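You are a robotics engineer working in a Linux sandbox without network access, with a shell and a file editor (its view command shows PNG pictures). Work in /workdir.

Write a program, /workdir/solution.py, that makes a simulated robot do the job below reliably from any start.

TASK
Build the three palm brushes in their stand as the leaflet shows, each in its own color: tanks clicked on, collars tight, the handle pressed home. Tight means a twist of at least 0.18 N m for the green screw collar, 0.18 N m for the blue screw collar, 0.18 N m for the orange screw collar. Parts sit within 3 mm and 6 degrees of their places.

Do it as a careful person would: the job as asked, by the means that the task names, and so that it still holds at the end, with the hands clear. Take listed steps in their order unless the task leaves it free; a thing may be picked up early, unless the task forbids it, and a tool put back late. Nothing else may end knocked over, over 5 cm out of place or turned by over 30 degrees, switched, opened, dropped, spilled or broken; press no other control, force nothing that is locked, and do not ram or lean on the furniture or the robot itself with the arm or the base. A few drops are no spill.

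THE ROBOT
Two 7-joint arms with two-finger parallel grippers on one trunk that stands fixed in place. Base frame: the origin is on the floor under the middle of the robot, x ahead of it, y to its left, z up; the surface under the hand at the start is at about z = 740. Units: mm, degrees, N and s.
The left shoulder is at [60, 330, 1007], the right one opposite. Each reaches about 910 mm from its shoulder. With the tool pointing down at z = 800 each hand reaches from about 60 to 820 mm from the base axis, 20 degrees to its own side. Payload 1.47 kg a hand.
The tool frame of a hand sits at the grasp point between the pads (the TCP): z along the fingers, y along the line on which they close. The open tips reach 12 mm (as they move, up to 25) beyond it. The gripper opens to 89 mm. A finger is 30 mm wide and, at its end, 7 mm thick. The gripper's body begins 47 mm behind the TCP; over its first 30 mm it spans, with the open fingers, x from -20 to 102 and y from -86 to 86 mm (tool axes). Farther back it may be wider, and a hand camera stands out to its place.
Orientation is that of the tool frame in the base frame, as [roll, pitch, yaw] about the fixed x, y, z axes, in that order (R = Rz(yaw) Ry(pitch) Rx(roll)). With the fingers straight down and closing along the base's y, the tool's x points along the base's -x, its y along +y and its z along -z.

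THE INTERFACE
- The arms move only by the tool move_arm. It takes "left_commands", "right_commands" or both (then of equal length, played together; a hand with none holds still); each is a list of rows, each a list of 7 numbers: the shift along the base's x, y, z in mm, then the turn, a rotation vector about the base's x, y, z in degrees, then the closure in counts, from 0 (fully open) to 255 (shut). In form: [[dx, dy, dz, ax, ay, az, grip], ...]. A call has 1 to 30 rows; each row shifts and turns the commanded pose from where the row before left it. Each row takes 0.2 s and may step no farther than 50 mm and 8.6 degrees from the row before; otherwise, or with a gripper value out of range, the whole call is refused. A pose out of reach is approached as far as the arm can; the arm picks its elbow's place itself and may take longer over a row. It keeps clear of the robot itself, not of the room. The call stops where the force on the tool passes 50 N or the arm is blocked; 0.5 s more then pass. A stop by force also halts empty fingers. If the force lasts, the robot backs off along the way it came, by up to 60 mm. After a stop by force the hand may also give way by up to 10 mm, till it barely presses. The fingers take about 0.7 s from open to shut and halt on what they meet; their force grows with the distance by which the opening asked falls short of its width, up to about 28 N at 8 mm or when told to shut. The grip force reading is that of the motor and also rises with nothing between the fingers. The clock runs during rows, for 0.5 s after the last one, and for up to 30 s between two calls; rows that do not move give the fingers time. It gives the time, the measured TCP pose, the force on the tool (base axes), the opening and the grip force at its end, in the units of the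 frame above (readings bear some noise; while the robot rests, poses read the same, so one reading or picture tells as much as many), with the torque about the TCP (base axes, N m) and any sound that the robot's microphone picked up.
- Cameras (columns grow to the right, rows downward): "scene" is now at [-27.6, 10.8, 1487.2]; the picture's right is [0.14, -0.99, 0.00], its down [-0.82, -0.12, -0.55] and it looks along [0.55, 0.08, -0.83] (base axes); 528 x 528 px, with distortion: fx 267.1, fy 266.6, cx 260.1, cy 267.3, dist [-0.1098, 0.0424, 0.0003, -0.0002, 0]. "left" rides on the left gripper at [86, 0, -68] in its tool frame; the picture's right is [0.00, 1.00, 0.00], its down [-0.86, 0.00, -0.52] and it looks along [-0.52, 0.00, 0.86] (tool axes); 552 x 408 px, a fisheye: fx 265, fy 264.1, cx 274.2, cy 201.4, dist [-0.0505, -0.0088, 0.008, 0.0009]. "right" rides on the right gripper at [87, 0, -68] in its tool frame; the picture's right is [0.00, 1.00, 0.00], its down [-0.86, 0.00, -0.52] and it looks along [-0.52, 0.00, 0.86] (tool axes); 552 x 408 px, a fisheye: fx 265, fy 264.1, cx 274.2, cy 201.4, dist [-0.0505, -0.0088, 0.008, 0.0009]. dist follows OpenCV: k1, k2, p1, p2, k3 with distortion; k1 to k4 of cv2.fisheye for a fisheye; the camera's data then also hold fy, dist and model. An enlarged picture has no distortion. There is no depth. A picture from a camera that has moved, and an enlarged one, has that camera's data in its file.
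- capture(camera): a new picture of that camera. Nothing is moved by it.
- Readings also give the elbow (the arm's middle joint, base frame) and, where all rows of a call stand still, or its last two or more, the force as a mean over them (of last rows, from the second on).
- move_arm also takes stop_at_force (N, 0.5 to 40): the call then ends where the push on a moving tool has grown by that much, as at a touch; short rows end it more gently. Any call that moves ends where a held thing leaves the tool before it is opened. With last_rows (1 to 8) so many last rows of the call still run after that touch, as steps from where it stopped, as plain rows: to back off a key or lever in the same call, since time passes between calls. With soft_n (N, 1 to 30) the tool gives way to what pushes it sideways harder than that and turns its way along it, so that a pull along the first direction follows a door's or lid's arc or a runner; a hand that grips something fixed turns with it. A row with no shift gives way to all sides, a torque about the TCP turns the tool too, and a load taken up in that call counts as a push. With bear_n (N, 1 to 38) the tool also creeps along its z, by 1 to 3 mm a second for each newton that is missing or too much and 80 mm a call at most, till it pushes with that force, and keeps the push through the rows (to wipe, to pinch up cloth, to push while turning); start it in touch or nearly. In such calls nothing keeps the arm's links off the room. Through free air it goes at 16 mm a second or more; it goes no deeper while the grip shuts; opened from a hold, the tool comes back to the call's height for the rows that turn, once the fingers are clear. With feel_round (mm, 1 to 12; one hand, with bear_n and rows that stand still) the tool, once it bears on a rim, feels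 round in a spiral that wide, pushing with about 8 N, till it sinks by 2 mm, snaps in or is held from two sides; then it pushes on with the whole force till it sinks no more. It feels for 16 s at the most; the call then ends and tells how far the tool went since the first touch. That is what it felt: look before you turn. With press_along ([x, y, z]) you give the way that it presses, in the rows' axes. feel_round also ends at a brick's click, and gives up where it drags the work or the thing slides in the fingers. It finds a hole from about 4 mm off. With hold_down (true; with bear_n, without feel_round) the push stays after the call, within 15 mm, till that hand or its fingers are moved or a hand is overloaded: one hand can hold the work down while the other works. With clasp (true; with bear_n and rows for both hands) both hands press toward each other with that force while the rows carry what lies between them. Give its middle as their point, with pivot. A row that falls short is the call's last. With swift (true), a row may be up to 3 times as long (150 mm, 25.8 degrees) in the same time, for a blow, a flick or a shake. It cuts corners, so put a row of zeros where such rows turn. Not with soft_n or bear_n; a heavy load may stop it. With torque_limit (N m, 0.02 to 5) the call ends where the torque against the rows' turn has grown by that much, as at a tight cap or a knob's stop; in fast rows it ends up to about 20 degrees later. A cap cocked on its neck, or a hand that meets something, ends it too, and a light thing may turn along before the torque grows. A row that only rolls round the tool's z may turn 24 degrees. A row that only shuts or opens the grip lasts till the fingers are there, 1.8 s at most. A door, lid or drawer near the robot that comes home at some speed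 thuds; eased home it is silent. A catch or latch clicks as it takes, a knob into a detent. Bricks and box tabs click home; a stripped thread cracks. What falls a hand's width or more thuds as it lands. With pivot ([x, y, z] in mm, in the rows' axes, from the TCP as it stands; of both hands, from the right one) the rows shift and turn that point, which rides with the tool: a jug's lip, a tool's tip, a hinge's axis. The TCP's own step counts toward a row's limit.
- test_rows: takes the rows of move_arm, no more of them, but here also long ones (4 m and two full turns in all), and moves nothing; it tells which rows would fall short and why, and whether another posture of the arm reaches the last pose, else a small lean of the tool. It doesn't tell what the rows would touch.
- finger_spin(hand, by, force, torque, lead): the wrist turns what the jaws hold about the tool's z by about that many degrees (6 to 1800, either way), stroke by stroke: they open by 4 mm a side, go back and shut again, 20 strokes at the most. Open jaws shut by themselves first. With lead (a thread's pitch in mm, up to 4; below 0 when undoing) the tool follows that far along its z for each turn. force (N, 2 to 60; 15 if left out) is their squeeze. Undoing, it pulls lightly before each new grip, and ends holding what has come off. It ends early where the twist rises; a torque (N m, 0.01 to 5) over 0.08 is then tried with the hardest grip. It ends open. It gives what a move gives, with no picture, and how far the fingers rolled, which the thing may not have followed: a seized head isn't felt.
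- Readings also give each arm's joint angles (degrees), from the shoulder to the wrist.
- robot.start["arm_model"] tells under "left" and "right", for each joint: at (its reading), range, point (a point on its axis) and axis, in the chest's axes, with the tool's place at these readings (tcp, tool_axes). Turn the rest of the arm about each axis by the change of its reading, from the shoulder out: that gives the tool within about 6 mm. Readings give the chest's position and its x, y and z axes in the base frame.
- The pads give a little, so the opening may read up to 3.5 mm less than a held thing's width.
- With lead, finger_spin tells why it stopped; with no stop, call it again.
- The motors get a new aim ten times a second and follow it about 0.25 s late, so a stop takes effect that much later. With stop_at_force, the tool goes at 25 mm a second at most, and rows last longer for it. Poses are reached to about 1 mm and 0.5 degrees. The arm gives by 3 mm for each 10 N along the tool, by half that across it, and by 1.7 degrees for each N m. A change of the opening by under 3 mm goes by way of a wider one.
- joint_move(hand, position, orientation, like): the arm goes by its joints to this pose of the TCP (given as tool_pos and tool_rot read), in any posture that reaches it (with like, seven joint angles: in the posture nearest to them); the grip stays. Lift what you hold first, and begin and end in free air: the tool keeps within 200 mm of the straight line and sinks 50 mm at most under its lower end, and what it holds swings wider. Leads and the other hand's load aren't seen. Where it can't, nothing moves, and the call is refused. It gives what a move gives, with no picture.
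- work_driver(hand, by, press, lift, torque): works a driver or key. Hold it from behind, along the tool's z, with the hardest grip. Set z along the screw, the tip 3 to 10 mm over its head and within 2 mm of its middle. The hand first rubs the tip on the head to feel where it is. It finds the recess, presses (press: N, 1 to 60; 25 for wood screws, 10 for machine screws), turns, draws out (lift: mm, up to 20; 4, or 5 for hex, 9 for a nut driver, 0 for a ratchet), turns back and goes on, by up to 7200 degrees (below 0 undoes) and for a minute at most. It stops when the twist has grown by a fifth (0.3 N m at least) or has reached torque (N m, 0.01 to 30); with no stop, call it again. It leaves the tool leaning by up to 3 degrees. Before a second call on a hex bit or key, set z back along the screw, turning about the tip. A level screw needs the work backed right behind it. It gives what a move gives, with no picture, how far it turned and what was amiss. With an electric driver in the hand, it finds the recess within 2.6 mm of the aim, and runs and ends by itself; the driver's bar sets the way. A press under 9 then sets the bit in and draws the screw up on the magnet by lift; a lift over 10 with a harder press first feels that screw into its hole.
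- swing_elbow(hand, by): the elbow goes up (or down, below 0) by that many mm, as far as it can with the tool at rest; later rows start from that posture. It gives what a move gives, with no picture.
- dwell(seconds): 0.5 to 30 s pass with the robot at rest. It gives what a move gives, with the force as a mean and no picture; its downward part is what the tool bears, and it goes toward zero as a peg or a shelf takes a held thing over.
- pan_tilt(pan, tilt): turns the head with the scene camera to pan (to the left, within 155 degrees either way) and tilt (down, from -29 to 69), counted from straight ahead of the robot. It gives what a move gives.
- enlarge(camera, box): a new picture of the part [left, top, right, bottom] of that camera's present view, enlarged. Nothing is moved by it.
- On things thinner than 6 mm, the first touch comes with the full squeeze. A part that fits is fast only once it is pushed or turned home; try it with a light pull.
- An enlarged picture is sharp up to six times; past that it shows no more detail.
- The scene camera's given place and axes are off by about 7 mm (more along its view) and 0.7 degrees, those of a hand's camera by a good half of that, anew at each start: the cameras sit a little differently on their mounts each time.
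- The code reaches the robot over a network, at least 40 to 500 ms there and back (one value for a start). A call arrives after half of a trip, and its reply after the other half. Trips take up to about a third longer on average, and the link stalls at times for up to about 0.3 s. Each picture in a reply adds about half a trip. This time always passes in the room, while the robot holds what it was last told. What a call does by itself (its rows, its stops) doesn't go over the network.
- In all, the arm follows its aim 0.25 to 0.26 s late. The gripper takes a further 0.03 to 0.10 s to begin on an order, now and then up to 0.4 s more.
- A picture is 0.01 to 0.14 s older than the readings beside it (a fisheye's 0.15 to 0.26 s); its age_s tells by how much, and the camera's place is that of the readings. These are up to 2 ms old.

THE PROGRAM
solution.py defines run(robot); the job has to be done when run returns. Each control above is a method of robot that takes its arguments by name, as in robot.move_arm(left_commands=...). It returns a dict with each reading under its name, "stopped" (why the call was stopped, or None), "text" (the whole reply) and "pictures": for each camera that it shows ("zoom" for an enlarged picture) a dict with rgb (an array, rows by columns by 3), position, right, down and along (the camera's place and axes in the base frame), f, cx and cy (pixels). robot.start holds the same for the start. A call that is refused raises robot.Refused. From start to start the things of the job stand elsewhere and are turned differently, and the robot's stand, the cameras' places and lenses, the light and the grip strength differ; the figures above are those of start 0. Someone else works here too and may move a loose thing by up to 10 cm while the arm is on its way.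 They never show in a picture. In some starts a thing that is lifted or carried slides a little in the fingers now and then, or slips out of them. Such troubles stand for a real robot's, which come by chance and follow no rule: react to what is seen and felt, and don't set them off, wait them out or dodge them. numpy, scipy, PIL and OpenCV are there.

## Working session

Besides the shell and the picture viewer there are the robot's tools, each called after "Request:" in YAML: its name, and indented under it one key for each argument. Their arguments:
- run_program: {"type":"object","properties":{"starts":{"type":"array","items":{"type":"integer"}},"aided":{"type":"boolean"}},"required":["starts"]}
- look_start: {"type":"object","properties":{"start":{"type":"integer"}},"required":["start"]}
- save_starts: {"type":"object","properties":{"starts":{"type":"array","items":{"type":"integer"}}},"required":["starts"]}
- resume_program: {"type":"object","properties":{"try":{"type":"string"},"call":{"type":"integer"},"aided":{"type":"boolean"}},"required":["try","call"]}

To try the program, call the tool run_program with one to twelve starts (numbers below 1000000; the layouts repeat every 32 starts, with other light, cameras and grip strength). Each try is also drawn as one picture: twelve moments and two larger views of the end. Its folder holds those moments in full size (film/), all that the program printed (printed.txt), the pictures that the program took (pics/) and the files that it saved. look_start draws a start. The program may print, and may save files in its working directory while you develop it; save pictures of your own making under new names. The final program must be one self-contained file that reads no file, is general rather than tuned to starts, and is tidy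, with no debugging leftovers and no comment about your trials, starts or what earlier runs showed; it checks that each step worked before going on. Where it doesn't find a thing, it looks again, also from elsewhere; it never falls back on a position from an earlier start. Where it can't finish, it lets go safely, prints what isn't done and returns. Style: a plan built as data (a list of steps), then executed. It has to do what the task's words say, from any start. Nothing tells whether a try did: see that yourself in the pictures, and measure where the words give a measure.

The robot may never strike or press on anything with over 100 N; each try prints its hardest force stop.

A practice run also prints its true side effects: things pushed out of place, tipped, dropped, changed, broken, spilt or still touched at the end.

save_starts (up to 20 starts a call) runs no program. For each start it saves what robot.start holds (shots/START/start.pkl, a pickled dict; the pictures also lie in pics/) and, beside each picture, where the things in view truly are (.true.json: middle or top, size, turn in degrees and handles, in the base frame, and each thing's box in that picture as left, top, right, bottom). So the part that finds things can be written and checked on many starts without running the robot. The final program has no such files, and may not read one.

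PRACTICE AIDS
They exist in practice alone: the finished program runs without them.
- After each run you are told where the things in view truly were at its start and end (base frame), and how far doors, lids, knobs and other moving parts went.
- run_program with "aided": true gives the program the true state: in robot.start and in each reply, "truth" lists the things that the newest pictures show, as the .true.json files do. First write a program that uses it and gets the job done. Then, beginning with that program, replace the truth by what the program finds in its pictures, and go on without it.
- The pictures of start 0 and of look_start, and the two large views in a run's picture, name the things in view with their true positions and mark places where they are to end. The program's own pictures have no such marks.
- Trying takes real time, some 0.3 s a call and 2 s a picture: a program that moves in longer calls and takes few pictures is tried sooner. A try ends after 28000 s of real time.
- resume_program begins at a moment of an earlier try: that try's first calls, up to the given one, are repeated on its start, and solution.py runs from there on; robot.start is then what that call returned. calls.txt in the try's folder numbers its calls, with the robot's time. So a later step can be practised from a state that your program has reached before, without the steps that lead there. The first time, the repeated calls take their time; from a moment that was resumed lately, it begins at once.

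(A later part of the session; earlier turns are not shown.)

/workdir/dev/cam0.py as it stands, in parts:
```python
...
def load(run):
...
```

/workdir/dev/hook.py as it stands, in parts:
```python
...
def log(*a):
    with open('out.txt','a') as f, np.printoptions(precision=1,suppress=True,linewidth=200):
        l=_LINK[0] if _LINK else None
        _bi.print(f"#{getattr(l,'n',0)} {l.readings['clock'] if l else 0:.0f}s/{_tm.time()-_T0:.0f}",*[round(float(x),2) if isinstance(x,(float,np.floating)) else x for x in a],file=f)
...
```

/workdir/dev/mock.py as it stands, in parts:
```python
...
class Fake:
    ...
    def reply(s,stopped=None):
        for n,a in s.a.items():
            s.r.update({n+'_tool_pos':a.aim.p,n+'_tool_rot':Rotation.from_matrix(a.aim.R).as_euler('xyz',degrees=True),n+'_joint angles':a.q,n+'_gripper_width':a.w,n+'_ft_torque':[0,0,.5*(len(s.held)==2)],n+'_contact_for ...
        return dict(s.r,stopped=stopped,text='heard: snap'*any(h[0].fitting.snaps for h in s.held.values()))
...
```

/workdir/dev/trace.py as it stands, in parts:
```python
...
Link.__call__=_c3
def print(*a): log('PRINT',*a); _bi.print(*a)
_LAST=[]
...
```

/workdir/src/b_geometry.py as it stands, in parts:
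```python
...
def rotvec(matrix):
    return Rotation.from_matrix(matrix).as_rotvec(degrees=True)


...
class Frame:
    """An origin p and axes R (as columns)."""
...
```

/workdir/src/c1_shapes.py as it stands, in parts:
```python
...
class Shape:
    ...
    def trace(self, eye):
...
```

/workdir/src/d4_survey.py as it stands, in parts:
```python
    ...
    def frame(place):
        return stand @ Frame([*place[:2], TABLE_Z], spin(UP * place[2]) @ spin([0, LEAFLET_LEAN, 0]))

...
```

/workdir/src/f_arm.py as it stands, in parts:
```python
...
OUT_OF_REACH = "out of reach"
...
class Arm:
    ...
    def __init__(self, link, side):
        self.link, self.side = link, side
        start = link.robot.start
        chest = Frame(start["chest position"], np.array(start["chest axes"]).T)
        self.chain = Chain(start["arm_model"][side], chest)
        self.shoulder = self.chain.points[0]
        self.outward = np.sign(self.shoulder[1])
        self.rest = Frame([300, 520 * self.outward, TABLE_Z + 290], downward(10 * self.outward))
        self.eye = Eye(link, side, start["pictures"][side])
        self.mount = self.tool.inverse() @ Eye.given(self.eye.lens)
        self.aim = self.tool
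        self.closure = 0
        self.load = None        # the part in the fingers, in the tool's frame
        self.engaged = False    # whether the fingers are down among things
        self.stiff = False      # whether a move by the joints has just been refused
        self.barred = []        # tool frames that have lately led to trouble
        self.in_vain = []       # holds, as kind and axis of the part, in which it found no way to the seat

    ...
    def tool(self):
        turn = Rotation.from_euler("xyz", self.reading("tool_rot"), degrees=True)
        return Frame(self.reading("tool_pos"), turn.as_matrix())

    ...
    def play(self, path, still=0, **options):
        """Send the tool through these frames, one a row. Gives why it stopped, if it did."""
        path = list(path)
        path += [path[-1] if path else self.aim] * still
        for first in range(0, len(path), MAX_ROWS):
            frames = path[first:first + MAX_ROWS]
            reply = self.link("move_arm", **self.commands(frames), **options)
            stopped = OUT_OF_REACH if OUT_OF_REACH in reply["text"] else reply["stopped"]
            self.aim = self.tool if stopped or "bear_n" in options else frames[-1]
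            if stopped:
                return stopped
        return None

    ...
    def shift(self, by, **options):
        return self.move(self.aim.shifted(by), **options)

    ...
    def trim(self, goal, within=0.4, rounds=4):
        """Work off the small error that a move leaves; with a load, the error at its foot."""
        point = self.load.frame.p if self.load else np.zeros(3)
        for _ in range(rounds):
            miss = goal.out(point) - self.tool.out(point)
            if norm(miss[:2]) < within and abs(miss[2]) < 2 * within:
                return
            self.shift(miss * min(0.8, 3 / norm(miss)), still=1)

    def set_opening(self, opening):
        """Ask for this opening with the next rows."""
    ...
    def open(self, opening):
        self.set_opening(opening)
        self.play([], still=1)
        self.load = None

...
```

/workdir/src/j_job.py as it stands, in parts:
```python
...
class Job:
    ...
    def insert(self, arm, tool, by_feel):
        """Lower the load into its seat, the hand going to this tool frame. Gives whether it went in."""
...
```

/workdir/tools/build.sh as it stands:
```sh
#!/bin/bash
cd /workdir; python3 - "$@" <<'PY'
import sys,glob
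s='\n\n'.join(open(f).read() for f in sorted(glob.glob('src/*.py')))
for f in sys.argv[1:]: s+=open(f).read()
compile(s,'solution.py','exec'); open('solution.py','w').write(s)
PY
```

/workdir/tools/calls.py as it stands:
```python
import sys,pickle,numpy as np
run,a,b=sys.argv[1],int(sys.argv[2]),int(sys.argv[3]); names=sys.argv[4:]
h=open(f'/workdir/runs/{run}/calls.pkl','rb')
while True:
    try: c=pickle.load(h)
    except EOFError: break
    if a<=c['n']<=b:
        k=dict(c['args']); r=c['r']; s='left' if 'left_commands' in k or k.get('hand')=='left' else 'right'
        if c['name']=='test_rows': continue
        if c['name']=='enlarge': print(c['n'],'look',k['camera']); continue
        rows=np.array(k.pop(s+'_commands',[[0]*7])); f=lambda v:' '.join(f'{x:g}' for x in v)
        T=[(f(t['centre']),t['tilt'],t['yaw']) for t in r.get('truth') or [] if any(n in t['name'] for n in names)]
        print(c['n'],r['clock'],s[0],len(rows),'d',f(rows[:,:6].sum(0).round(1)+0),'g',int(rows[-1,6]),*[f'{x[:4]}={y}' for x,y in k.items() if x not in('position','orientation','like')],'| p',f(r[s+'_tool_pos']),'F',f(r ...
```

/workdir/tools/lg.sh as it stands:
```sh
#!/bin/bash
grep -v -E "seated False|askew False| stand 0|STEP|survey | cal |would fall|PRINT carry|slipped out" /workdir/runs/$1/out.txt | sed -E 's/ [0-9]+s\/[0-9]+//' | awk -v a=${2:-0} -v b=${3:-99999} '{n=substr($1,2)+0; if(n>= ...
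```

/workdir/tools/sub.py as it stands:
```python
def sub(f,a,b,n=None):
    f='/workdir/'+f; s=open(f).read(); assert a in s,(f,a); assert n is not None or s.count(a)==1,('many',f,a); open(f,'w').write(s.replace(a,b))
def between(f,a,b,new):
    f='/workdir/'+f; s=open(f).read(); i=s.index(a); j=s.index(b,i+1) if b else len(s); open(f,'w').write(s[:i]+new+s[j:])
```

```bash
cd /workdir && tools/lg.sh 024_start41 470 560 175; echo; tools/lg.sh 024_start14 465 545 175; echo; tools/lg.sh 024_start6 100 130 175;  tools/lg.sh 024_start33 150 176 175; python3 tools/calls.py 024_start41 486 491 | cut -c1-220
```

```text
#472  examine left white plunger 0.86 [483.7 -141.8 772.0] t0.0 (err -0.3 0.2 0.0 t0) moved 1.11 0.03
#480  grip left lean 0 skew 0 cost 21 w 18.0 f 23.0
#483  held white plunger 0.53 [559.3 -92.0 886.4] t0.5 (err -0.7 0.0 0.4 t1) slid [-0.1 -0.  -0.1] [0.5 0.1 0. ]
#490  insert  False [ 1.3 -1.3 17.3] F [-0.2  0.5  2.3] lean 0
#492  held white plunger 0.53 [558.7 -89.8 882.4] t0.4 (err -0.3 0.2 -0.6 t1) slid [ 0.3 -0.   0.2] [ 0.1 -0.  -0. ]
#495  held white plunger 0.50 [558.7 -89.8 882.3] t0.4 (err -0.3 0.2 0.3 t1) slid [-0. -0. -0.] [0. 0. 0.]
#500  insert feel True [0.2 0.6 0.3] F [0.4 0.  0. ] lean 0
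#503  seated True white plunger 0.85 [558.7 -91.2 826.0] t0.6 (err -0.3 0.8 0.0 t0) off [-0.7  0.5  0. ] free 2.28 0.43
#508  examine right orange button 0.94 [696.6 -56.1 749.0] t0.0 (err 0.6 -0.1 -0.0 t0) moved 0.58 0.01
#516  grip right lean 0 skew 0 cost 32 w 25.7 f 0.8
#519  held orange button 0.48 [565.5 -93.5 882.4] t0.3 (err 0.5 -0.5 0.4 t0) slid [-0.1  0.4 -0.1] [-0.   0.4  0. ]
#525  insert  True [-0.5  0.6 -0.2] F [-1.6  0.9  2.4] lean 0
#528  seated True orange button 0.85 [559.1 -90.8 849.4] t1.2 (err 1.1 0.2 0.4 t0) off [-0.3  0.9  0.4] free 0.56 1.48
#531  examine right orange collar 0.97 [490.4 -236.0 760.0] t0.0 moved 1.03 0.02
#538  grip right lean 0 skew 0 cost 17 w 50.7 f 22.7
#541  held orange collar 0.59 [565.7 -92.4 880.8] t0.3 slid [0.  0.6 0.1] [ 0.1  0.1 -0. ]
#543  insert  False [ 6.6  0.9 16.9] F [ 0.3 -0.2 -0.3] lean 0
#545  held orange collar 0.61 [559.1 -91.6 881.3] t1.1 slid [-0.3 -0.1 -0.3] [-0. -1. -0.]
#548  held orange collar 0.64 [559.0 -91.7 881.0] t0.6 slid [-0.2  0.2 -0.2] [ 0.  -0.4 -0. ]
#555  insert feel True [-1.1  0.   0. ] F [-0.5 -0.4  3.5] lean 1
#558  seated True orange collar 0.74 [558.3 -91.2 843.1] t0.3 off [-1.1  0.4  0.1] free 0.37 0.11

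#466    ! ['heard: snap']
#466  insert  True [ 1.1 -1.  -0.4] F [-1.9  1.1  6.4] lean 0
#469  seated True orange tank 0.82 [458.9 -42.4 816.1] t0.3 off [ 1.3 -0.7  0.1] free -0.02 0.41
#472  examine left white plunger 0.92 [372.5 160.6 772.0] t0.0 (err -0.5 -0.4 0.0 t0) moved 0.55 0.02
#479  grip left lean 0 skew 0 cost 17 w 18.1 f 27.8
#482  held white plunger 0.62 [455.2 -42.9 875.6] t1.4 (err -0.8 0.1 -0.4 t2) slid [0.2 0.1 0.2] [1.  0.1 0. ]
#484  insert  False [-5.6 -0.2 17.9] F [ 0.2 -0.8  0.9] lean 1
#486  held white plunger 0.61 [459.1 -41.6 884.1] t0.1 (err 0.1 -0.6 0.1 t0) slid [ 0.2 -0.1  0.2] [-0.  -0.1 -0. ]
#489  held white plunger 0.61 [458.9 -41.6 885.1] t0.1 (err -0.1 -0.6 0.1 t0) slid [-0.3  0.4 -0.2] [-0.  -0.1 -0. ]
#493    ! ['stopped in row 3 (left hand): it sank and bears again, or is held from two sides; the commanded pose is now the measured one']
#493  insert feel True [ 0.1 -0.3 -2.2] F [0.2 0.6 0. ] lean 1
#496  seated True white plunger 0.91 [458.3 -41.6 826.0] t0.5 (err -0.7 -0.6 0.0 t0) off [-0.6  0.8  0. ] free 1.18 0.08
#501  examine right orange button 0.94 [545.3 -274.0 761.0] t0.0 (err 0.3 -0.0 0.0 t0) moved 0.24 0.01
#505  grip right lean 0 skew 0 cost 19 w 26.3 f 27.9
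#508  held orange button 0.49 [460.6 -43.8 883.8] t0.5 (err 0.6 0.2 -0.2 t0) slid [-0.1  0.2 -0.1] [-0.1  0.3  0. ]
#512  insert  True [-0.6  1.3  0.2] F [ 0.6 -0.7  0.7] lean 0
#515  seated True orange button 0.86 [458.3 -40.9 849.1] t0.5 (err 0.3 0.1 0.1 t0) off [-0.6  1.5  0.1] free -0.18 1.57
#518  examine right orange collar 0.94 [345.7 -96.4 760.1] t0.0 moved 0.6 0.02
#522  grip right lean 0 skew 0 cost 18 w 50.8 f 27.3
#525  held orange collar 0.48 [458.6 -42.7 881.8] t0.3 slid [0.1 0.1 0.1] [-0.1 -0.1 -0. ]
#532  insert  False [1.4 1.4 3.9] F [-0.7  0.2  0.6] lean 0
#534  held orange collar 0.54 [458.7 -44.4 881.6] t6.6 slid [-0.5  0.  -0.1] [ 0.4 -6.6 -0. ]
#537  held orange collar 0.63 [458.5 -43.8 882.3] t0.1 slid [-0.2  0.4 -0.2] [-0.1 -0.  -0. ]
#540  insert feel True [ 0.  -0.1 -0.3] F [-0.1  0.6  0.9] lean 7
#543  seated True orange collar 0.75 [459.3 -41.8 843.0] t0.1 off [0.4 0.6 0. ] free -0.07 0.15

#100  examine left blue head 0.89 [501.6 -33.4 770.1] t0.0 (err -0.4 -0.4 0.1 t0) moved 0.26 0.03
#105  grip left lean 0 skew 0 cost 28 w 52.5 f 27.8
#108  held blue head 0.68 [607.4 40.7 818.3] t0.1 (err -0.6 -0.3 0.3 t0) slid [-0.3  0.7 -0.3] [-0.2 -0.1  0. ]
#114  insert  False [ 0.9 -0.3 10.1] F [-1.6  0.5  1.4] lean 0
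#116  held blue head 0.67 [607.3 44.8 817.5] t0.2 (err -0.7 -0.2 0.5 t0) slid [-0.  -0.2  0. ] [-0.   0.2 -0. ]
#119  held blue head 0.67 [607.2 44.8 817.4] t0.2 (err -0.8 -0.2 0.4 t0) slid [-0.1 -0.  -0.1] [-0. -0.  0.]
#125  insert feel True [-0.  -0.6  0.5] F [-0.8  0.8  2.9] lean 0
#128  seated True blue head 0.87 [608.6 43.6 780.0] t0.1 (err -0.4 -0.4 0.0 t0) off [ 0.5 -0.8  0. ] free -0.07 0.19
#150  examine left red valve 0.94 [636.1 209.5 751.0] t0.0 (err 0.1 0.5 0.0 t0) moved 0.31 0.01
#155  grip left lean 0 skew 0 cost 23 w 14.2 f 27.0
#158  held red valve 0.64 [510.4 179.8 832.0] t0.6 (err 0.4 -0.2 0.0 t2) slid [-0.   0.2 -0. ] [-0.6 -0.   0. ]
#162  insert  False [1.3 0.  4. ] F [ 0.1 -0.4 -0.9] lean 1
#164  held red valve 0.67 [508.9 182.1 834.3] t0.4 (err -0.1 0.1 0.3 t1) slid [-0.2  0.2 -0.2] [-0.2 -0.6  0. ]
#167  held red valve 0.65 [509.1 182.3 834.5] t0.3 (err 0.1 0.3 0.5 t1) slid [-0.  -0.3 -0. ] [-0.1 -0.4  0. ]
#174  insert feel True [ 0.2 -0.5  0.2] F [ 1.4  0.2 -0.2] lean 1
486 723.1 l 2 d -0.4 0.1 -0.9 0 0 0 g 255 | p 559.1 -92.1 890.2 F -0.1 0.6 0 T 0.01 w 18.0 
487 724.0 l 2 d 0.4 0.1 0 0 0 0 g 255 | p 560.2 -90.8 890.2 F -0.3 -0.1 -0.4 T 0.0 w 18.0 
488 725.0 l 2 d -0.5 -1 0 0 0 0 g 255 | p 558.6 -93.4 889.9 F 0.2 0.2 -0.1 T -0.02 w 18.0 
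489 726.0 l 2 d 0.8 1.1 0.2 0 0 0 g 255 | p 560.2 -91.6 891.1 F -0.4 -0.3 -0.1 T 0.03 w 18.0 
490 727.9 l 10 d 0 0 -22 0 0 0 g 255 stop=8 | p 560.9 -93 885.5 F -0.2 0.5 2.3 T -0.01 w 18.0 stopped in row 7 (left hand): the force on the tool changed by as much as was asked; the commanded pose now lies on the row's 
491 729.9 l 7 d -1.3 1.3 34.8 -0.2 0.2 0.1 g 255 | p 558.9 -89.8 918.8 F 0 -0.2 0 T -0.02 w 18.0 
```

```bash
cd /workdir && cat > tools/aim.py <<'E'
import sys,pickle,numpy as np
np.set_printoptions(precision=1,suppress=True,linewidth=200)
def pk(f):
    out=[]
    with open(f,'rb') as h:
        while True:
            try: out.append(pickle.load(h))
            except EOFError: return out
def track(run):
    st=pickle.load(open(f'/workdir/runs/{run}/first.pkl','rb')); aim={s:np.array(st[s+'_tool_pos']) for s in('left','right')}
    for c in pk(f'/workdir/runs/{run}/calls.pkl'):
        r,a=c['r'],c['args']
        if c['name']=='joint_move':
            s=a['hand']; aim[s]=np.array(r[s+'_tool_pos']); yield c,s,None,aim[s]-a['position']
        elif c['name']=='move_arm':
            s='left' if 'left_commands' in a else 'right'; rows=np.array(a[s+'_commands']); aim[s]=aim[s]+rows[:,:3].sum(0); e=r[s+'_tool_pos']-aim[s]
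            if r['stopped'] or 'bear_n' in a: aim[s]=np.array(r[s+'_tool_pos'])
            yield c,s,rows,e
if __name__=='__main__':
    for c,s,rows,e in track(sys.argv[1]):
        if int(sys.argv[2])<=c['n']<=int(sys.argv[3]):
            print(c['n'],c['r']['clock'],s[0],'JM' if rows is None else f"{len(rows)} d {rows[:,:3].sum(0)} r {np.linalg.norm(rows[:,3:6],axis=1).sum():.0f}",'err',e,'STOP' if c['r']['stopped'] else '',np.array(c['r'][s+'_joint angles']).round() if '-j' in sys.argv else '')
E
python3 tools/aim.py 024_start41 473 556 | cut -c1-120; python3 tools/aim.py 024_start14 470 486 -j | cut -c1-140
```

```text
473 706.9 l 1 d [-1.1  0.1  0. ] r 0 err [-0.2 -0.7  1.3]  
474 710.3 l 14 d [  0.  -0. -65.] r 0 err [-0.5  0.   1.5]  
475 711.2 l 2 d [ 0.4 -0.  -1.2] r 0 err [ 0.5 -0.4  1.6]  
476 712.2 l 2 d [-0.7  0.3 -0.3] r 0 err [ 1.1 -0.7  0.9]  
477 713.1 l 2 d [-0.7  0.3  0.5] r 0 err [0.8 0.5 0.3]  
478 714.1 l 2 d [ 0.1 -0.9  0.5] r 0 err [0.5 0.  1. ]  
479 715.2 l 1 d [0. 0. 0.] r 0 err [0.5 0.1 0.9]  
480 716.4 l 3 d [ 0.  0. 28.] r 0 err [-0.7  0.2  0.9]  
482 718.6 l 8 d [76.4 50.3 84.9] r 0 err [-0.  -0.4  2.3]  
484 720.0 l 1 d [0.3 0.1 0. ] r 0 err [-0.1 -0.4  1.4]  
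485 722.1 l 8 d [  0.    0.  -30.1] r 0 err [ 0.5 -0.4  1.1]  
486 723.1 l 2 d [-0.4  0.1 -0.9] r 0 err [-0.  -0.5  0.9]  
487 724.0 l 2 d [ 0.4  0.1 -0. ] r 0 err [0.7 0.7 0.9]  
488 725.0 l 2 d [-0.5 -1.  -0. ] r 0 err [-0.4 -0.9  0.7]  
489 726.0 l 2 d [0.8 1.1 0.2] r 0 err [ 0.4 -0.2  1.7]  
490 727.9 l 10 d [  0.   0. -22.] r 0 err [ 1.1 -1.6 18.1] STOP 
491 729.9 l 7 d [-1.3  1.3 34.8] r 0 err [-0.7  1.9 -1.5]  
494 731.8 l 4 d [-0.2  0.2  0.2] r 0 err [-0.5  1.7 -1.7]  
496 733.0 l 1 d [ 0. -0.  0.] r 0 err [-0.5  1.7 -1.7]  
497 735.2 l 8 d [  0.   0. -30.] r 0 err [-0.2  1.4 -2.3]  
498 736.2 l 2 d [ 0.4 -1.3  1.8] r 0 err [-0.5  1.1 -1.8]  
499 737.1 l 2 d [0.4 0.  0. ] r 0 err [-0.7  1.2 -1.7]  
500 739.7 l 10 d [  0.   0. -22.] r 0 err [-0.5  1.9 -1.5]  
501 740.6 l 1 d [0. 0. 0.] r 0 err [-0.6  1.9 -1.2]  
502 742.6 l 7 d [ 0.2  0.2 65. ] r 0 err [-0.4  1.5 -1.8]  
505 747.5 l 14 d [-260.3  612.6   94.8] r 55 err [-1.4 -0.1 -0.6]  
507 751.4 r 16 d [ 404.8  468.7 -195.7] r 40 err [ 9.4  0.  -2.2]  
509 753.9 r 1 d [ 0.5  0.3 -0. ] r 0 err [ 7.9 -0.2 -1.2]  
510 757.3 r 14 d [ -0.   0. -65.] r 0 err [5.7 0.4 0.2]  
511 758.2 r 2 d [-3.  -0.2 -0.1] r 0 err [ 5.7 -0.1  0.3]  
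512 759.2 r 2 d [-2.2  0.2 -0.1] r 0 err [ 6. -0.  0.]  
513 760.1 r 2 d [-0.7  0.   0.2] r 0 err [ 6.9 -0.1 -0.2]  
514 761.1 r 2 d [-0.8  0.   0.2] r 0 err [5.9 0.1 0.6]  
515 762.2 r 1 d [0. 0. 0.] r 0 err [5.9 0.1 0.3]  
516 763.4 r 3 d [ 0.  0. 28.] r 0 err [5.6 0.6 0.7]  
518 766.1 r 10 d [-131.2  -35.9  106.6] r 0 err [ 6.1 -1.5 -0.7]  
520 767.7 r 1 d [0.  0.5 0. ] r 0 err [ 6.  -0.8 -0. ]  
521 769.4 r 6 d [  0.    0.  -24.2] r 0 err [ 6.3 -0.3  0.5]  
522 770.4 r 2 d [-3.   0.2 -0.3] r 0 err [ 6.1 -0.1  0.5]  
523 771.3 r 2 d [-2.4  0.  -0.3] r 0 err [ 6.3 -0.1  0.7]  
524 772.3 r 2 d [-0.6 -0.  -0.2] r 0 err [5.9 0.1 0.8]  
525 774.0 r 6 d [  0.    0.  -10.8] r 0 err [5.5 0.5 1.2]  
526 775.0 r 1 d [0. 0. 0.] r 0 err [ 5.6  0.4 -0.3]  
527 777.0 r 7 d [ 0.3  0.3 65. ] r 0 err [ 5.9  0.5 -0.5]  
530 779.6 r 7 d [ -70.5 -150.2  -90.1] r 15 err [5.8 0.2 0. ]  
532 781.2 r 1 d [-1.   0.1  0. ] r 0 err [7.  0.3 0.1]  
533 784.6 r 14 d [  0.   0. -65.] r 0 err [5.9 0.7 0.5]  
534 785.5 r 2 d [-3.  -0.4 -0.3] r 0 err [6.3 1.1 1. ]  
535 786.5 r 2 d [-2.7 -0.6 -0.6] r 0 err [6.4 0.6 0.7]  
536 787.5 r 2 d [-0.6  0.3  0.2] r 0 err [5.7 0.7 0.7]  
537 788.9 r 1 d [0. 0. 0.] r 0 err [5.6 0.7 0.6]  
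538 790.1 r 3 d [ 0.  0. 28.] r 0 err [5.3 0.8 0.1]  
540 793.3 r 13 d [ 74.8 144.8  93.7] r 15 err [ 6.  -0.2 -0.2]  
542 794.7 r 1 d [-0.3  0.5  0. ] r 0 err [6.6 0.4 0.8]  
543 796.6 r 6 d [  0.    0.  -23.9] r 0 err [6.6 0.9 2.9] STOP 
544 798.4 r 6 d [-6.6 -0.9 21.1] r 1 err [0.1 0.2 0. ]  
547 800.3 r 4 d [ 0.1 -0.1 -0.2] r 1 err [-0.2  0.2 -0.1]  
549 801.6 r 1 d [0.  0.2 0. ] r 0 err [-0.3 -0.2  0.1]  
550 803.4 r 6 d [  0.    0.  -24.2] r 0 err [ 0.5 -0.4 -0.3]  
551 804.3 r 2 d [-0.4  0.3  0.2] r 0 err [ 1.  -0.7 -0.2]  
552 805.3 r 2 d [-0.5  0.3 -0. ] r 0 err [ 0.3 -0.  -0. ]  
553 806.2 r 2 d [ 0.4 -0.5 -0.1] r 0 err [ 1.  -0.4 -0. ]  
554 807.2 r 2 d [-0.5  0.2 -0. ] r 0 err [ 0.6 -0.8  0.2]  
555 809.4 r 8 d [  0.    0.  -15.2] r 0 err [-0.2 -0.4  1.2]  
556 810.3 r 1 d [0. 0. 0.] r 0 err [-0.4 -0.2 -0.5]  
471 708.5 l 8 d [-90.8 202.1 -20.7] r 15 err [-5.9 -0.9 -7.5]  [ 14. -14.  15. 150.   5.  44.  10.]
473 710.5 l 1 d [-0.5 -0.2  0. ] r 0 err [-5.4 -0.8 -6.4]  [ 14. -15.  15. 150.   5.  44.  10.]
474 713.9 l 14 d [ -0.  -0. -65.] r 0 err [-5.8 -0.7 -6.5]  [ 13.  -4.  16. 153.   2.  30.  12.]
475 714.9 l 2 d [2.  0.2 2.2] r 0 err [-5.6 -0.4 -5.4]  [ 13.  -4.  16. 153.   2.  31.  12.]
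476 716.0 l 2 d [2.2 0.1 2. ] r 0 err [-5.8 -0.5 -5.5]  [ 13.  -4.  16. 152.   2.  32.  12.]
477 717.0 l 2 d [1.3 0.1 1. ] r 0 err [-5.6 -0.5 -5.6]  [ 13.  -4.  16. 152.   2.  32.  12.]
478 718.2 l 1 d [0. 0. 0.] r 0 err [-5.6 -0.5 -5.6]  [ 13.  -4.  16. 152.   2.  32.  12.]
479 719.4 l 3 d [ 0.  0. 28.] r 0 err [-5.3 -0.2 -4.1]  [ 14.  -9.  15. 151.   4.  38.  10.]
481 722.4 l 11 d [  80.8 -203.5   78.4] r 15 err [-4.  -0.5 -8.3]  [ 23.  18.  23. 105.  -9.  58.  19.]
483 724.0 l 1 d [0.3 0.7 0. ] r 1 err [-4.9 -0.5 -7.6]  [ 22.  18.  23. 106.  -8.  58.  18.]
484 726.1 l 7 d [  0.    0.  -29.8] r 0 err [-5.6 -0.2 -4.1] STOP [ 22.  19.  23. 108.  -8.  54.  18.]
485 728.1 l 7 d [ 5.6  0.2 34. ] r 1 err [-0.2  0.8  0.4]  [ 22.  18.  23. 104.  -7.  59.  18.]
```

```bash
cd /workdir && cat > tmp/t.py <<'E'
import sys,glob; sys.path.insert(0,'tools')
from aim import *
for d in sorted(glob.glob('runs/02[24]_*')):
    run=d[5:]; ev={'left':None,'right':None}; es={'left':[],'right':[]}
    def flush(s):
        if len(es[s])>2:
            m=np.median(es[s],axis=0)
            if np.linalg.norm(m)>2.6: print(run,s,ev[s],'offset',m,len(es[s]))
        es[s]=[]
    for c,s,rows,e in track(run):
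        if rows is None or c['r']['stopped'] or 'bear_n' in c['args']:
            flush(s); ev[s]=(c['n'],'JM' if rows is None else (c['r']['stopped'] or 'bear')[28:60],e)
        elif not rows[-1,:6].any(): es[s].append(e)
    flush('left'); flush('right')
E
python3 tmp/t.py | cut -c1-170; python3 - <<'E'
import sys; sys.path.insert(0,'/workdir/tools')
from aim import *
for c in pk('/workdir/runs/024_start41/calls.pkl'):
    if c['n']==490: print(c['r']['stopped'])
print([c['r']['text'][:200] for c in pk('/workdir/runs/024_start41/calls.pkl') if c['name']=='joint_move'][0])
E
```

```text
022_start0 left (511, '', array([ 1. , -1.8, -4.4])) offset [-1.4  0.7 -3. ] 4
022_start0 right (532, '', array([ 1.6, -0.6, -3.3])) offset [-0.7 -0.5 -2.8] 3
022_start0 left (517, '', array([-0.9,  0.4, -5.2])) offset [-0.8  0.3 -3.3] 26
022_start10 left (521, 'JM', array([-0.3,  0.6, -0.4])) offset [11.  20.  95.9] 10
022_start10 right (612, '', array([ 0.3, -0.5, -4.4])) offset [ 0.4 -3.1 -4.1] 23
022_start11 right (178, 'JM', array([-0.1,  0.4, -0.5])) offset [-3.3 -3.1 -2.6] 45
022_start13 right (570, '', array([ 0.4, -0.2, -4.2])) offset [-0.2 -0.3 -3.2] 3
022_start13 right (575, '', array([-0.3,  0.8, -5.2])) offset [-0.1 -1.1 -2.4] 6
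022_start3 right (535, '', array([ 1.3,  1.5, -2.6])) offset [-1.1 -0.5 -3.4] 5
022_start3 right (542, '', array([-0.6, -0. , -6.3])) offset [-0.7 -0.5 -3.3] 7
022_start3 left (518, '', array([ 0.2, -0.3, -4.3])) offset [-0.3 -1.1 -2.6] 16
022_start5 left (324, ': the force on the tool changed ', array([ 2. ,  0.4, 17.6])) offset [-1.7  0.4 -2.3] 4
022_start5 right (515, '', array([-0.4,  0.1, -3.9])) offset [-0.2 -1.4 -3.2] 4
022_start5 right (521, '', array([-0.2, -0.4, -5.2])) offset [-0.3 -0.5 -2.8] 8
022_start5 right (534, '', array([ 0.7, -0.5, -5.9])) offset [-1.1 -0.2 -2.7] 3
024_start11 left (122, '): the force on the tool changed', array([-1.1,  0.4, 16.3])) offset [ 0.1  2.4 -1. ] 10
024_start11 right (461, 'JM', array([-0.2, -1.1, -0.1])) offset [-3.1  0.7 -0.3] 69
024_start12 left (319, 'JM', array([-0.1, -0.5, -0.2])) offset [-1.   4.4  4. ] 119
024_start14 left (274, 'JM', array([-0.5,  0.3, -0.3])) offset [-4.  -0.  -2.4] 105
024_start14 right (549, '', array([ 0.2,  1.3, -2.4])) offset [ 0.8 -0.4 -2.5] 4
024_start14 right (555, '', array([ 0.9,  0.4, -4.7])) offset [ 0.7 -1.  -3.1] 16
024_start33 right (50, 'JM', array([-0.2, -0.3, -0.4])) offset [ 0.8  4.2 -0.4] 118
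024_start34 left (499, '', array([ 1.7,  0.2, -2.8])) offset [-0.6  0.2 -2.7] 5
024_start34 right (519, '', array([ 1. , -0.5, -4.1])) offset [-0.  -1.3 -3.6] 3
024_start34 right (524, '', array([-0.3, -0.7, -5.6])) offset [ 0.  -0.8 -3.3] 7
024_start34 right (536, '', array([ 0.9, -0.5, -5.6])) offset [-1.7 -0.5 -3.7] 3
024_start34 left (506, '', array([ 0.3,  0.3, -4.3])) offset [-1.6 -0.4 -4.1] 15
024_start41 right (183, '): the held thing left the tool;', array([1.2, 1.4, 1.1])) offset [4.5 0.7 0.5] 118
024_start41 right (566, '', array([ 0.7, -0.1, -2.4])) offset [-0.7 -0.7 -3.6] 3
024_start41 right (571, '', array([-0.4,  0. , -5.9])) offset [ 0.2 -0.9 -3.6] 15
024_start47 right (50, 'JM', array([ 0. ,  0.5, -0.3])) offset [-4.3 -1.3  0.6] 108
024_start6 left (114, ': the force on the tool changed ', array([-0.6, -1.8, 10.8])) offset [-0.1  2.1 -3.4] 110
024_start6 left (354, 'JM', array([0. , 0.6, 0. ])) offset [-0.5  4.1 -4.8] 91
stopped in row 7 (left hand): the force on the tool changed by as much as was asked; the commanded pose now lies on the row's line, as far along as the tool got
clock: 22.0
left_tool_pos: [563.2, 26.3, 929.9]
left_tool_rot: [179.8, -0.2, -90.0]
left_contact_force: [-0.3, 0.0, 1.5]
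left_ft_torque: [0.02, -0.03, -0.01]
left_gripper_width: 88.7
left_gripper_forc
```

```bash
cd /workdir && cat > tmp/t.py <<'E'
import sys,glob; sys.path.insert(0,'tools')
from aim import *
for run,side,a in [('024_start33','right',50),('024_start47','right',50),('024_start14','left',274),('024_start12','left',319),('022_start10','left',521)]:
    L=[x for x in track(run) if x[0]['n']>a]; mine=[i for i,x in enumerate(L) if x[1]==side]
    for k in range(1,len(mine)-2):
        if all(np.linalg.norm(L[i][3])>3 for i in mine[k:k+3]):
            print(run)
            for i in sorted(set([mine[k-1],mine[k-1]+1,mine[k-1]+2,mine[k],mine[k]+1,mine[k]+2,mine[k+1]])):
                c,s,rows,e=L[i]; print('  ',c['n'],c['r']['clock'],s[0],'JM' if rows is None else f"{len(rows)} d {rows[:,:3].sum(0)} last {rows[-1,:3]}",'err',e,c['args'].get('swift'),np.array(c['r'][side+'_tool_pos']),[l for l in c['r']['text'].split('\n') if not l.startswith(('left','right','clock','chest','head','truth'))][:2])
            break
E
python3 tmp/t.py | cut -c1-230
```

```text
024_start33
   79 124.5 r 8 d [  1.6 234.3  -0.2] last [0. 0. 0.] err [ 0.8  2.3 -0.7] True [626.4  42.7 894.9] []
   82 129.9 r 14 d [-325.6 -560.4  134.4] last [-23.3 -40.    9.6] err [-2.   1.9  2.1] True [ 298.  -518.1 1032.1] []
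   84 133.1 l 10 d [ 123.1 -286.7 -120.6] last [0. 0. 0.] err [ 2.7  2.2 -0.8] True [ 298.5 -517.7 1032.2] []
   87 138.5 l 7 d [-136.2  -92.8  -59.6] last [0. 0. 0.] err [-1.4 -0.   1.4] True [ 298.5 -517.8 1032.2] []
   350 601.4 r 18 d [ 208.6  699.5 -139.1] last [0. 0. 0.] err [-1.4  0.9  4.8] True [507.2 180.4 895.7] []
024_start47
   244 351.8 r 1 d [5.9 4.3 0.4] last [5.9 4.3 0.4] err [-2.9 -0.1  0.7] None [562.   87.  892.2] []
   245 355.4 r 15 d [ -3.7  -2.4 -64.9] last [0. 0. 0.] err [-2.8 -0.8  1.3] None [558.4  83.9 828. ] []
   246 356.3 r 2 d [ 2.3  0.6 -1.1] last [0. 0. 0.] err [-2.7 -1.5  1.2] None [560.8  83.8 826.8] []
   247 357.3 r 2 d [ 0.3  0.7 -0.1] last [0. 0. 0.] err [-3.  -1.3  1.2] None [560.8  84.7 826.7] []
024_start14
   355 540.3 l 14 d [-11.9   6.3 -63.6] last [0. 0. 0.] err [-2.6  0.1 -1.4] None [462.3 125.9 827.2] []
   356 541.4 l 2 d [ 2.1 -0.1  1.1] last [0. 0. 0.] err [-2.9  0.6 -1.6] None [464.  126.3 828.2] []
   357 542.4 l 2 d [ 0.7 -0.4  0.3] last [0. 0. 0.] err [-3.4 -0.5 -2. ] None [464.2 124.9 828.1] []
   358 543.4 l 2 d [0.5 0.7 0.4] last [0. 0. 0.] err [-3.   0.1 -1.5] None [465.1 126.2 829. ] []
024_start12
   384 582.5 l 15 d [ 285.6 -492.   -28. ] last [0. 0. 0.] err [-0.   2.2  0.2] True [ 585.6   30.2 1002.2] []
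   387 589.1 l 6 d [  -8.1    9.6 -109.4] last [0. 0. 0.] err [-2.1  2.4  2.2] True [575.4  40.  894.8] []
   389 592.9 l 3 d [ 7.9 -4.1 -1.7] last [ 2.6 -1.4 -0.6] err [-0.7  3.7  1.3] None [584.7  37.2 892.2] []
   390 596.5 l 15 d [-15.1   6.7 -62.9] last [0. 0. 0.] err [-1.   1.9  2.2] None [569.3  42.1 830.3] []
022_start10
   522 699.0 l 16 d [-171.7 -388.3  -94.3] last [0. 0. 0.] err [ 9.7 21.3 94.9] True [ 223.9 -202.7  930.2] []
   524 703.5 l 15 d [ 76.1 722.7  99.8] last [ 5.1 48.2  6.7] err [11.  20.8 96.6] True [ 301.3  519.5 1031.7] []
   526 707.0 r 14 d [185.7 484.5 -25.8] last [0. 0. 0.] err [ 0.2 -2.3  1.2] True [ 301.3  519.4 1031.8] []
   528 711.7 r 1 d [0. 0. 0.] last [0. 0. 0.] err [ 0.2 -2.4  1.3] True [ 301.3  519.4 1031.7] []
   640 892.5 l 14 d [ 159.5 -489.  -104.4] last [0. 0. 0.] err [10.9 19.7 97.4] True [460.7  29.4 928.1] []
```

```bash
cd /workdir && python3 - <<'E'
exec(open('tools/sub.py').read())
sub('src/f_arm.py',"""            stopped = OUT_OF_REACH if OUT_OF_REACH in reply["text"] else reply["stopped"]
            self.aim = self.tool if stopped or "bear_n" in options else frames[-1]
            if stopped:
""","""            short = norm(self.tool.p - frames[-1].p) + norm(rotvec(self.tool.R @ frames[-1].R.T))
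            short *= "swift" in options
            stopped = reply["stopped"] or (OUT_OF_REACH if OUT_OF_REACH in reply["text"] or short > 20 else None)
            self.aim = self.tool if stopped or short > 3 or "bear_n" in options else frames[-1]
            if stopped:
""")
sub('src/f_arm.py',"""        point = self.load.frame.p if self.load else np.zeros(3)
        for _ in range(rounds):
            miss = goal.out(point) - self.tool.out(point)
            if norm(miss[:2]) < within and abs(miss[2]) < 2 * within:
                return
            self.shift(miss * min(0.8, 3 / norm(miss)), still=1)
""","""        point = self.load.frame.p if self.load else np.zeros(3)
        miss = goal.out(point) - self.tool.out(point)
        for _ in range(rounds):
            if norm(miss[:2]) > within or abs(miss[2]) > 2 * within:
                self.shift(miss * min(0.8, 3 / norm(miss)), still=1)
                miss = goal.out(point) - self.tool.out(point)
        self.aim = Frame(goal.p - miss, self.aim.R)
""")
sub('src/f_arm.py',"        self.aim = self.tool\n        self.closure = 0","        self.aim = self.tool    # where the rows so far have sent the tool\n        self.closure = 0")
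E
cat > tmp/t.py <<'E'
import sys,glob; sys.path.insert(0,'tools')
from aim import *
A=[];B=[]
for d in sorted(glob.glob('runs/02[234]_*')):
    run=d[5:]; prev={'left':np.zeros(3),'right':np.zeros(3)}
    for c,s,rows,e in track(run):
        if rows is None or c['r']['stopped'] or 'bear_n' in c['args']: prev[s]=np.zeros(3); continue
        if c['args'].get('swift'):
            m=np.linalg.norm(e-prev[s]); (B if rows[-1,:6].any() else A).append(m)
            if m>9: print(run,c['n'],s,e-prev[s],len(rows),c['r'][s+'_tool_pos'],'reach' in c['r']['text'])
        prev[s]=e
for x in A,B: print(len(x),np.percentile(x,[50,90,99,100]))
E
python3 tmp/t.py; python3 - <<'E'
import sys; sys.path.insert(0,'/workdir/tools')
from aim import *
for c in pk('/workdir/runs/022_start10/calls.pkl'):
    if c['n']==522: print(c['r']['stopped'],[l for l in c['r']['text'].split('\n') if 'left' in l][-3:],c['r']['text'][:100])
E
```

```text
022_start10 522 left [ 9.7 21.3 94.9] 16 [223.9, -202.7, 930.2] True
022_start11 364 left [ 2.3 -6.6  9.1] 12 [301.8, 518.2, 1033.2] False
024_start11 366 right [7.6 4.7 1.5] 15 [489.1, 18.4, 1001.9] False
024_start11 523 right [ 5.1  6.3 -4.8] 14 [301.3, -512.7, 1026.4] False
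2013 [ 1.5  3.7  6.3 97.8]
695 [ 2.1  4.1  6.6 11.5]
None ['left_elbow: [-40.2, 175.7, 1237.7]', 'left hand out of reach, approached as far as the arm can: row 10 (row 10: the arm would meet the other arm; short by 24.0 mm and 1.0 degrees)', "left joints allow a turn about the tool's z of: [20.0, -10.0]"] clock: 699.0
left_tool_pos: [223.9, -202.7, 930.2]
left_tool_rot: [157.6, -0.1, 90.4]
left_contact_f
```

```bash
cd /workdir && (timeout 500 python3 -u dev/mock.py 41 45 > tmp/mk1.txt 2>&1 &); python3 dev/seatstat.py 024_start34 024_start14 022_start5 | cut -c1-170 | grep -v collar; sleep 20; cat tmp/mk1.txt; tools/build.sh dev/hook.py dev/trace.py
```

```text
024_start34 397 blue button [-0.4  0.2  1.6] 0.47180283069610596
022_start5 214 red valve [-0.9  0.4  2. ] 0.6540277004241943
022_start5 217 red valve [-0.9  0.2  2. ] 0.6612322926521301
022_start5 679 wood handle [5.5 5.5 1.2 3.4] None
('held', 'button') 7 mean [ 4.4  0.5  0.1  0.5  0.2  0.4 -0.5] min [ 3.9 -0.4 -0.5  0.1 -0.4 -0.2 -1.6] max [ 4.9  1.2  0.6  1.6  1.2  1.  -0.1]
('held', 'head') 9 mean [ 7.  -0.4  0.3 -0.1 -0.5  0.   0. ] min [ 6.6 -1.3 -0.2 -0.5 -1.2 -0.6 -0.9] max [7.5 0.5 0.9 0.9 0.4 1.  0.5]
('held', 'plunger') 11 mean [ 5.9  0.   0.1  0.2 -0.1 -0.  -0.2] min [ 5.1 -1.  -0.6 -0.1 -0.8 -0.6 -0.4] max [6.9 0.6 0.5 0.4 0.6 0.6 0.1]
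('held', 'tank') 5 mean [ 5.9  0.1  0.3 -0.3  0.  -0.2  0.2] min [ 5.6 -0.6  0.1 -0.6 -0.7 -0.5 -0.2] max [6.5 0.7 0.6 0.1 0.6 0.2 0.6]
('held', 'valve') 12 mean [ 6.4 -0.3  0.1  0.3 -0.4  0.1 -0.3] min [ 5.8 -1.  -0.5 -0.7 -1.  -0.7 -2. ] max [7.1 0.4 0.8 2.  0.3 0.9 0.7]
('seated', 'button') 7 mean [ 8.3  8.3 -0.6  1.3] min [ 7.7  7.8 -1.3  1.1] max [ 8.7  8.5 -0.1  1.6]
('seated', 'handle') 4 mean [ 6.7  6.9 -0.4  1. ] min [ 5.5  5.5 -1.6  0.1] max [7.7 8.2 1.2 3.4]
('seated', 'head') 9 mean [ 8.6  8.5 -0.2  0.2] min [ 8.2  8.2 -0.5  0. ] max [8.7 8.8 0.1 0.4]
('seated', 'plunger') 7 mean [8.7 8.7 0.9 0.1] min [ 8.3  8.2 -0.3  0.1] max [9.1 9.1 1.4 0.2]
('seated', 'tank') 7 mean [8.2 8.3 0.2 0.6] min [ 7.9  7.9 -0.2  0.4] max [8.7 8.7 0.6 0.7]
('seated', 'valve') 15 mean [8.9 9.  0.1 1.1] min [ 8.1  7.9 -2.1  0.4] max [9.4 9.4 1.7 2.4]
All three brushes are built and the handle is home.
41 [558.   65.2   0. ] clock 807 picks 22 jm 8 cpu 40
```

```bash
cd /workdir && python3 - <<'E'
exec(open('tools/sub.py').read())
sub('dev/trace.py',"def print(*a): log('PRINT',*a); _bi.print(*a)","def print(*a): log('PRINT',*a); a[0].startswith(('All','Not')) and _bi.print(a[0][:80])")
E
cat tmp/mk1.txt; tools/build.sh dev/hook.py dev/trace.py; cat > tools/ev.sh <<'E'
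#!/bin/bash
# events of all runs with a prefix
for d in /workdir/runs/$1*; do echo == $(basename $d); grep -E "PRINT|insert.*False|set_aside|set_down False| drag| ! " $d/out.txt | grep -v -E "heard: snap'\]|it sank and bears|would fall" | sed -E 's/ [0-9]+s\/[0-9]+//' | cut -c1-${3:-150} | head -${2:-12}; done
E
chmod +x tools/ev.sh
```

```text
All three brushes are built and the handle is home.
41 [558.   65.2   0. ] clock 807 picks 22 jm 8 cpu 40
```

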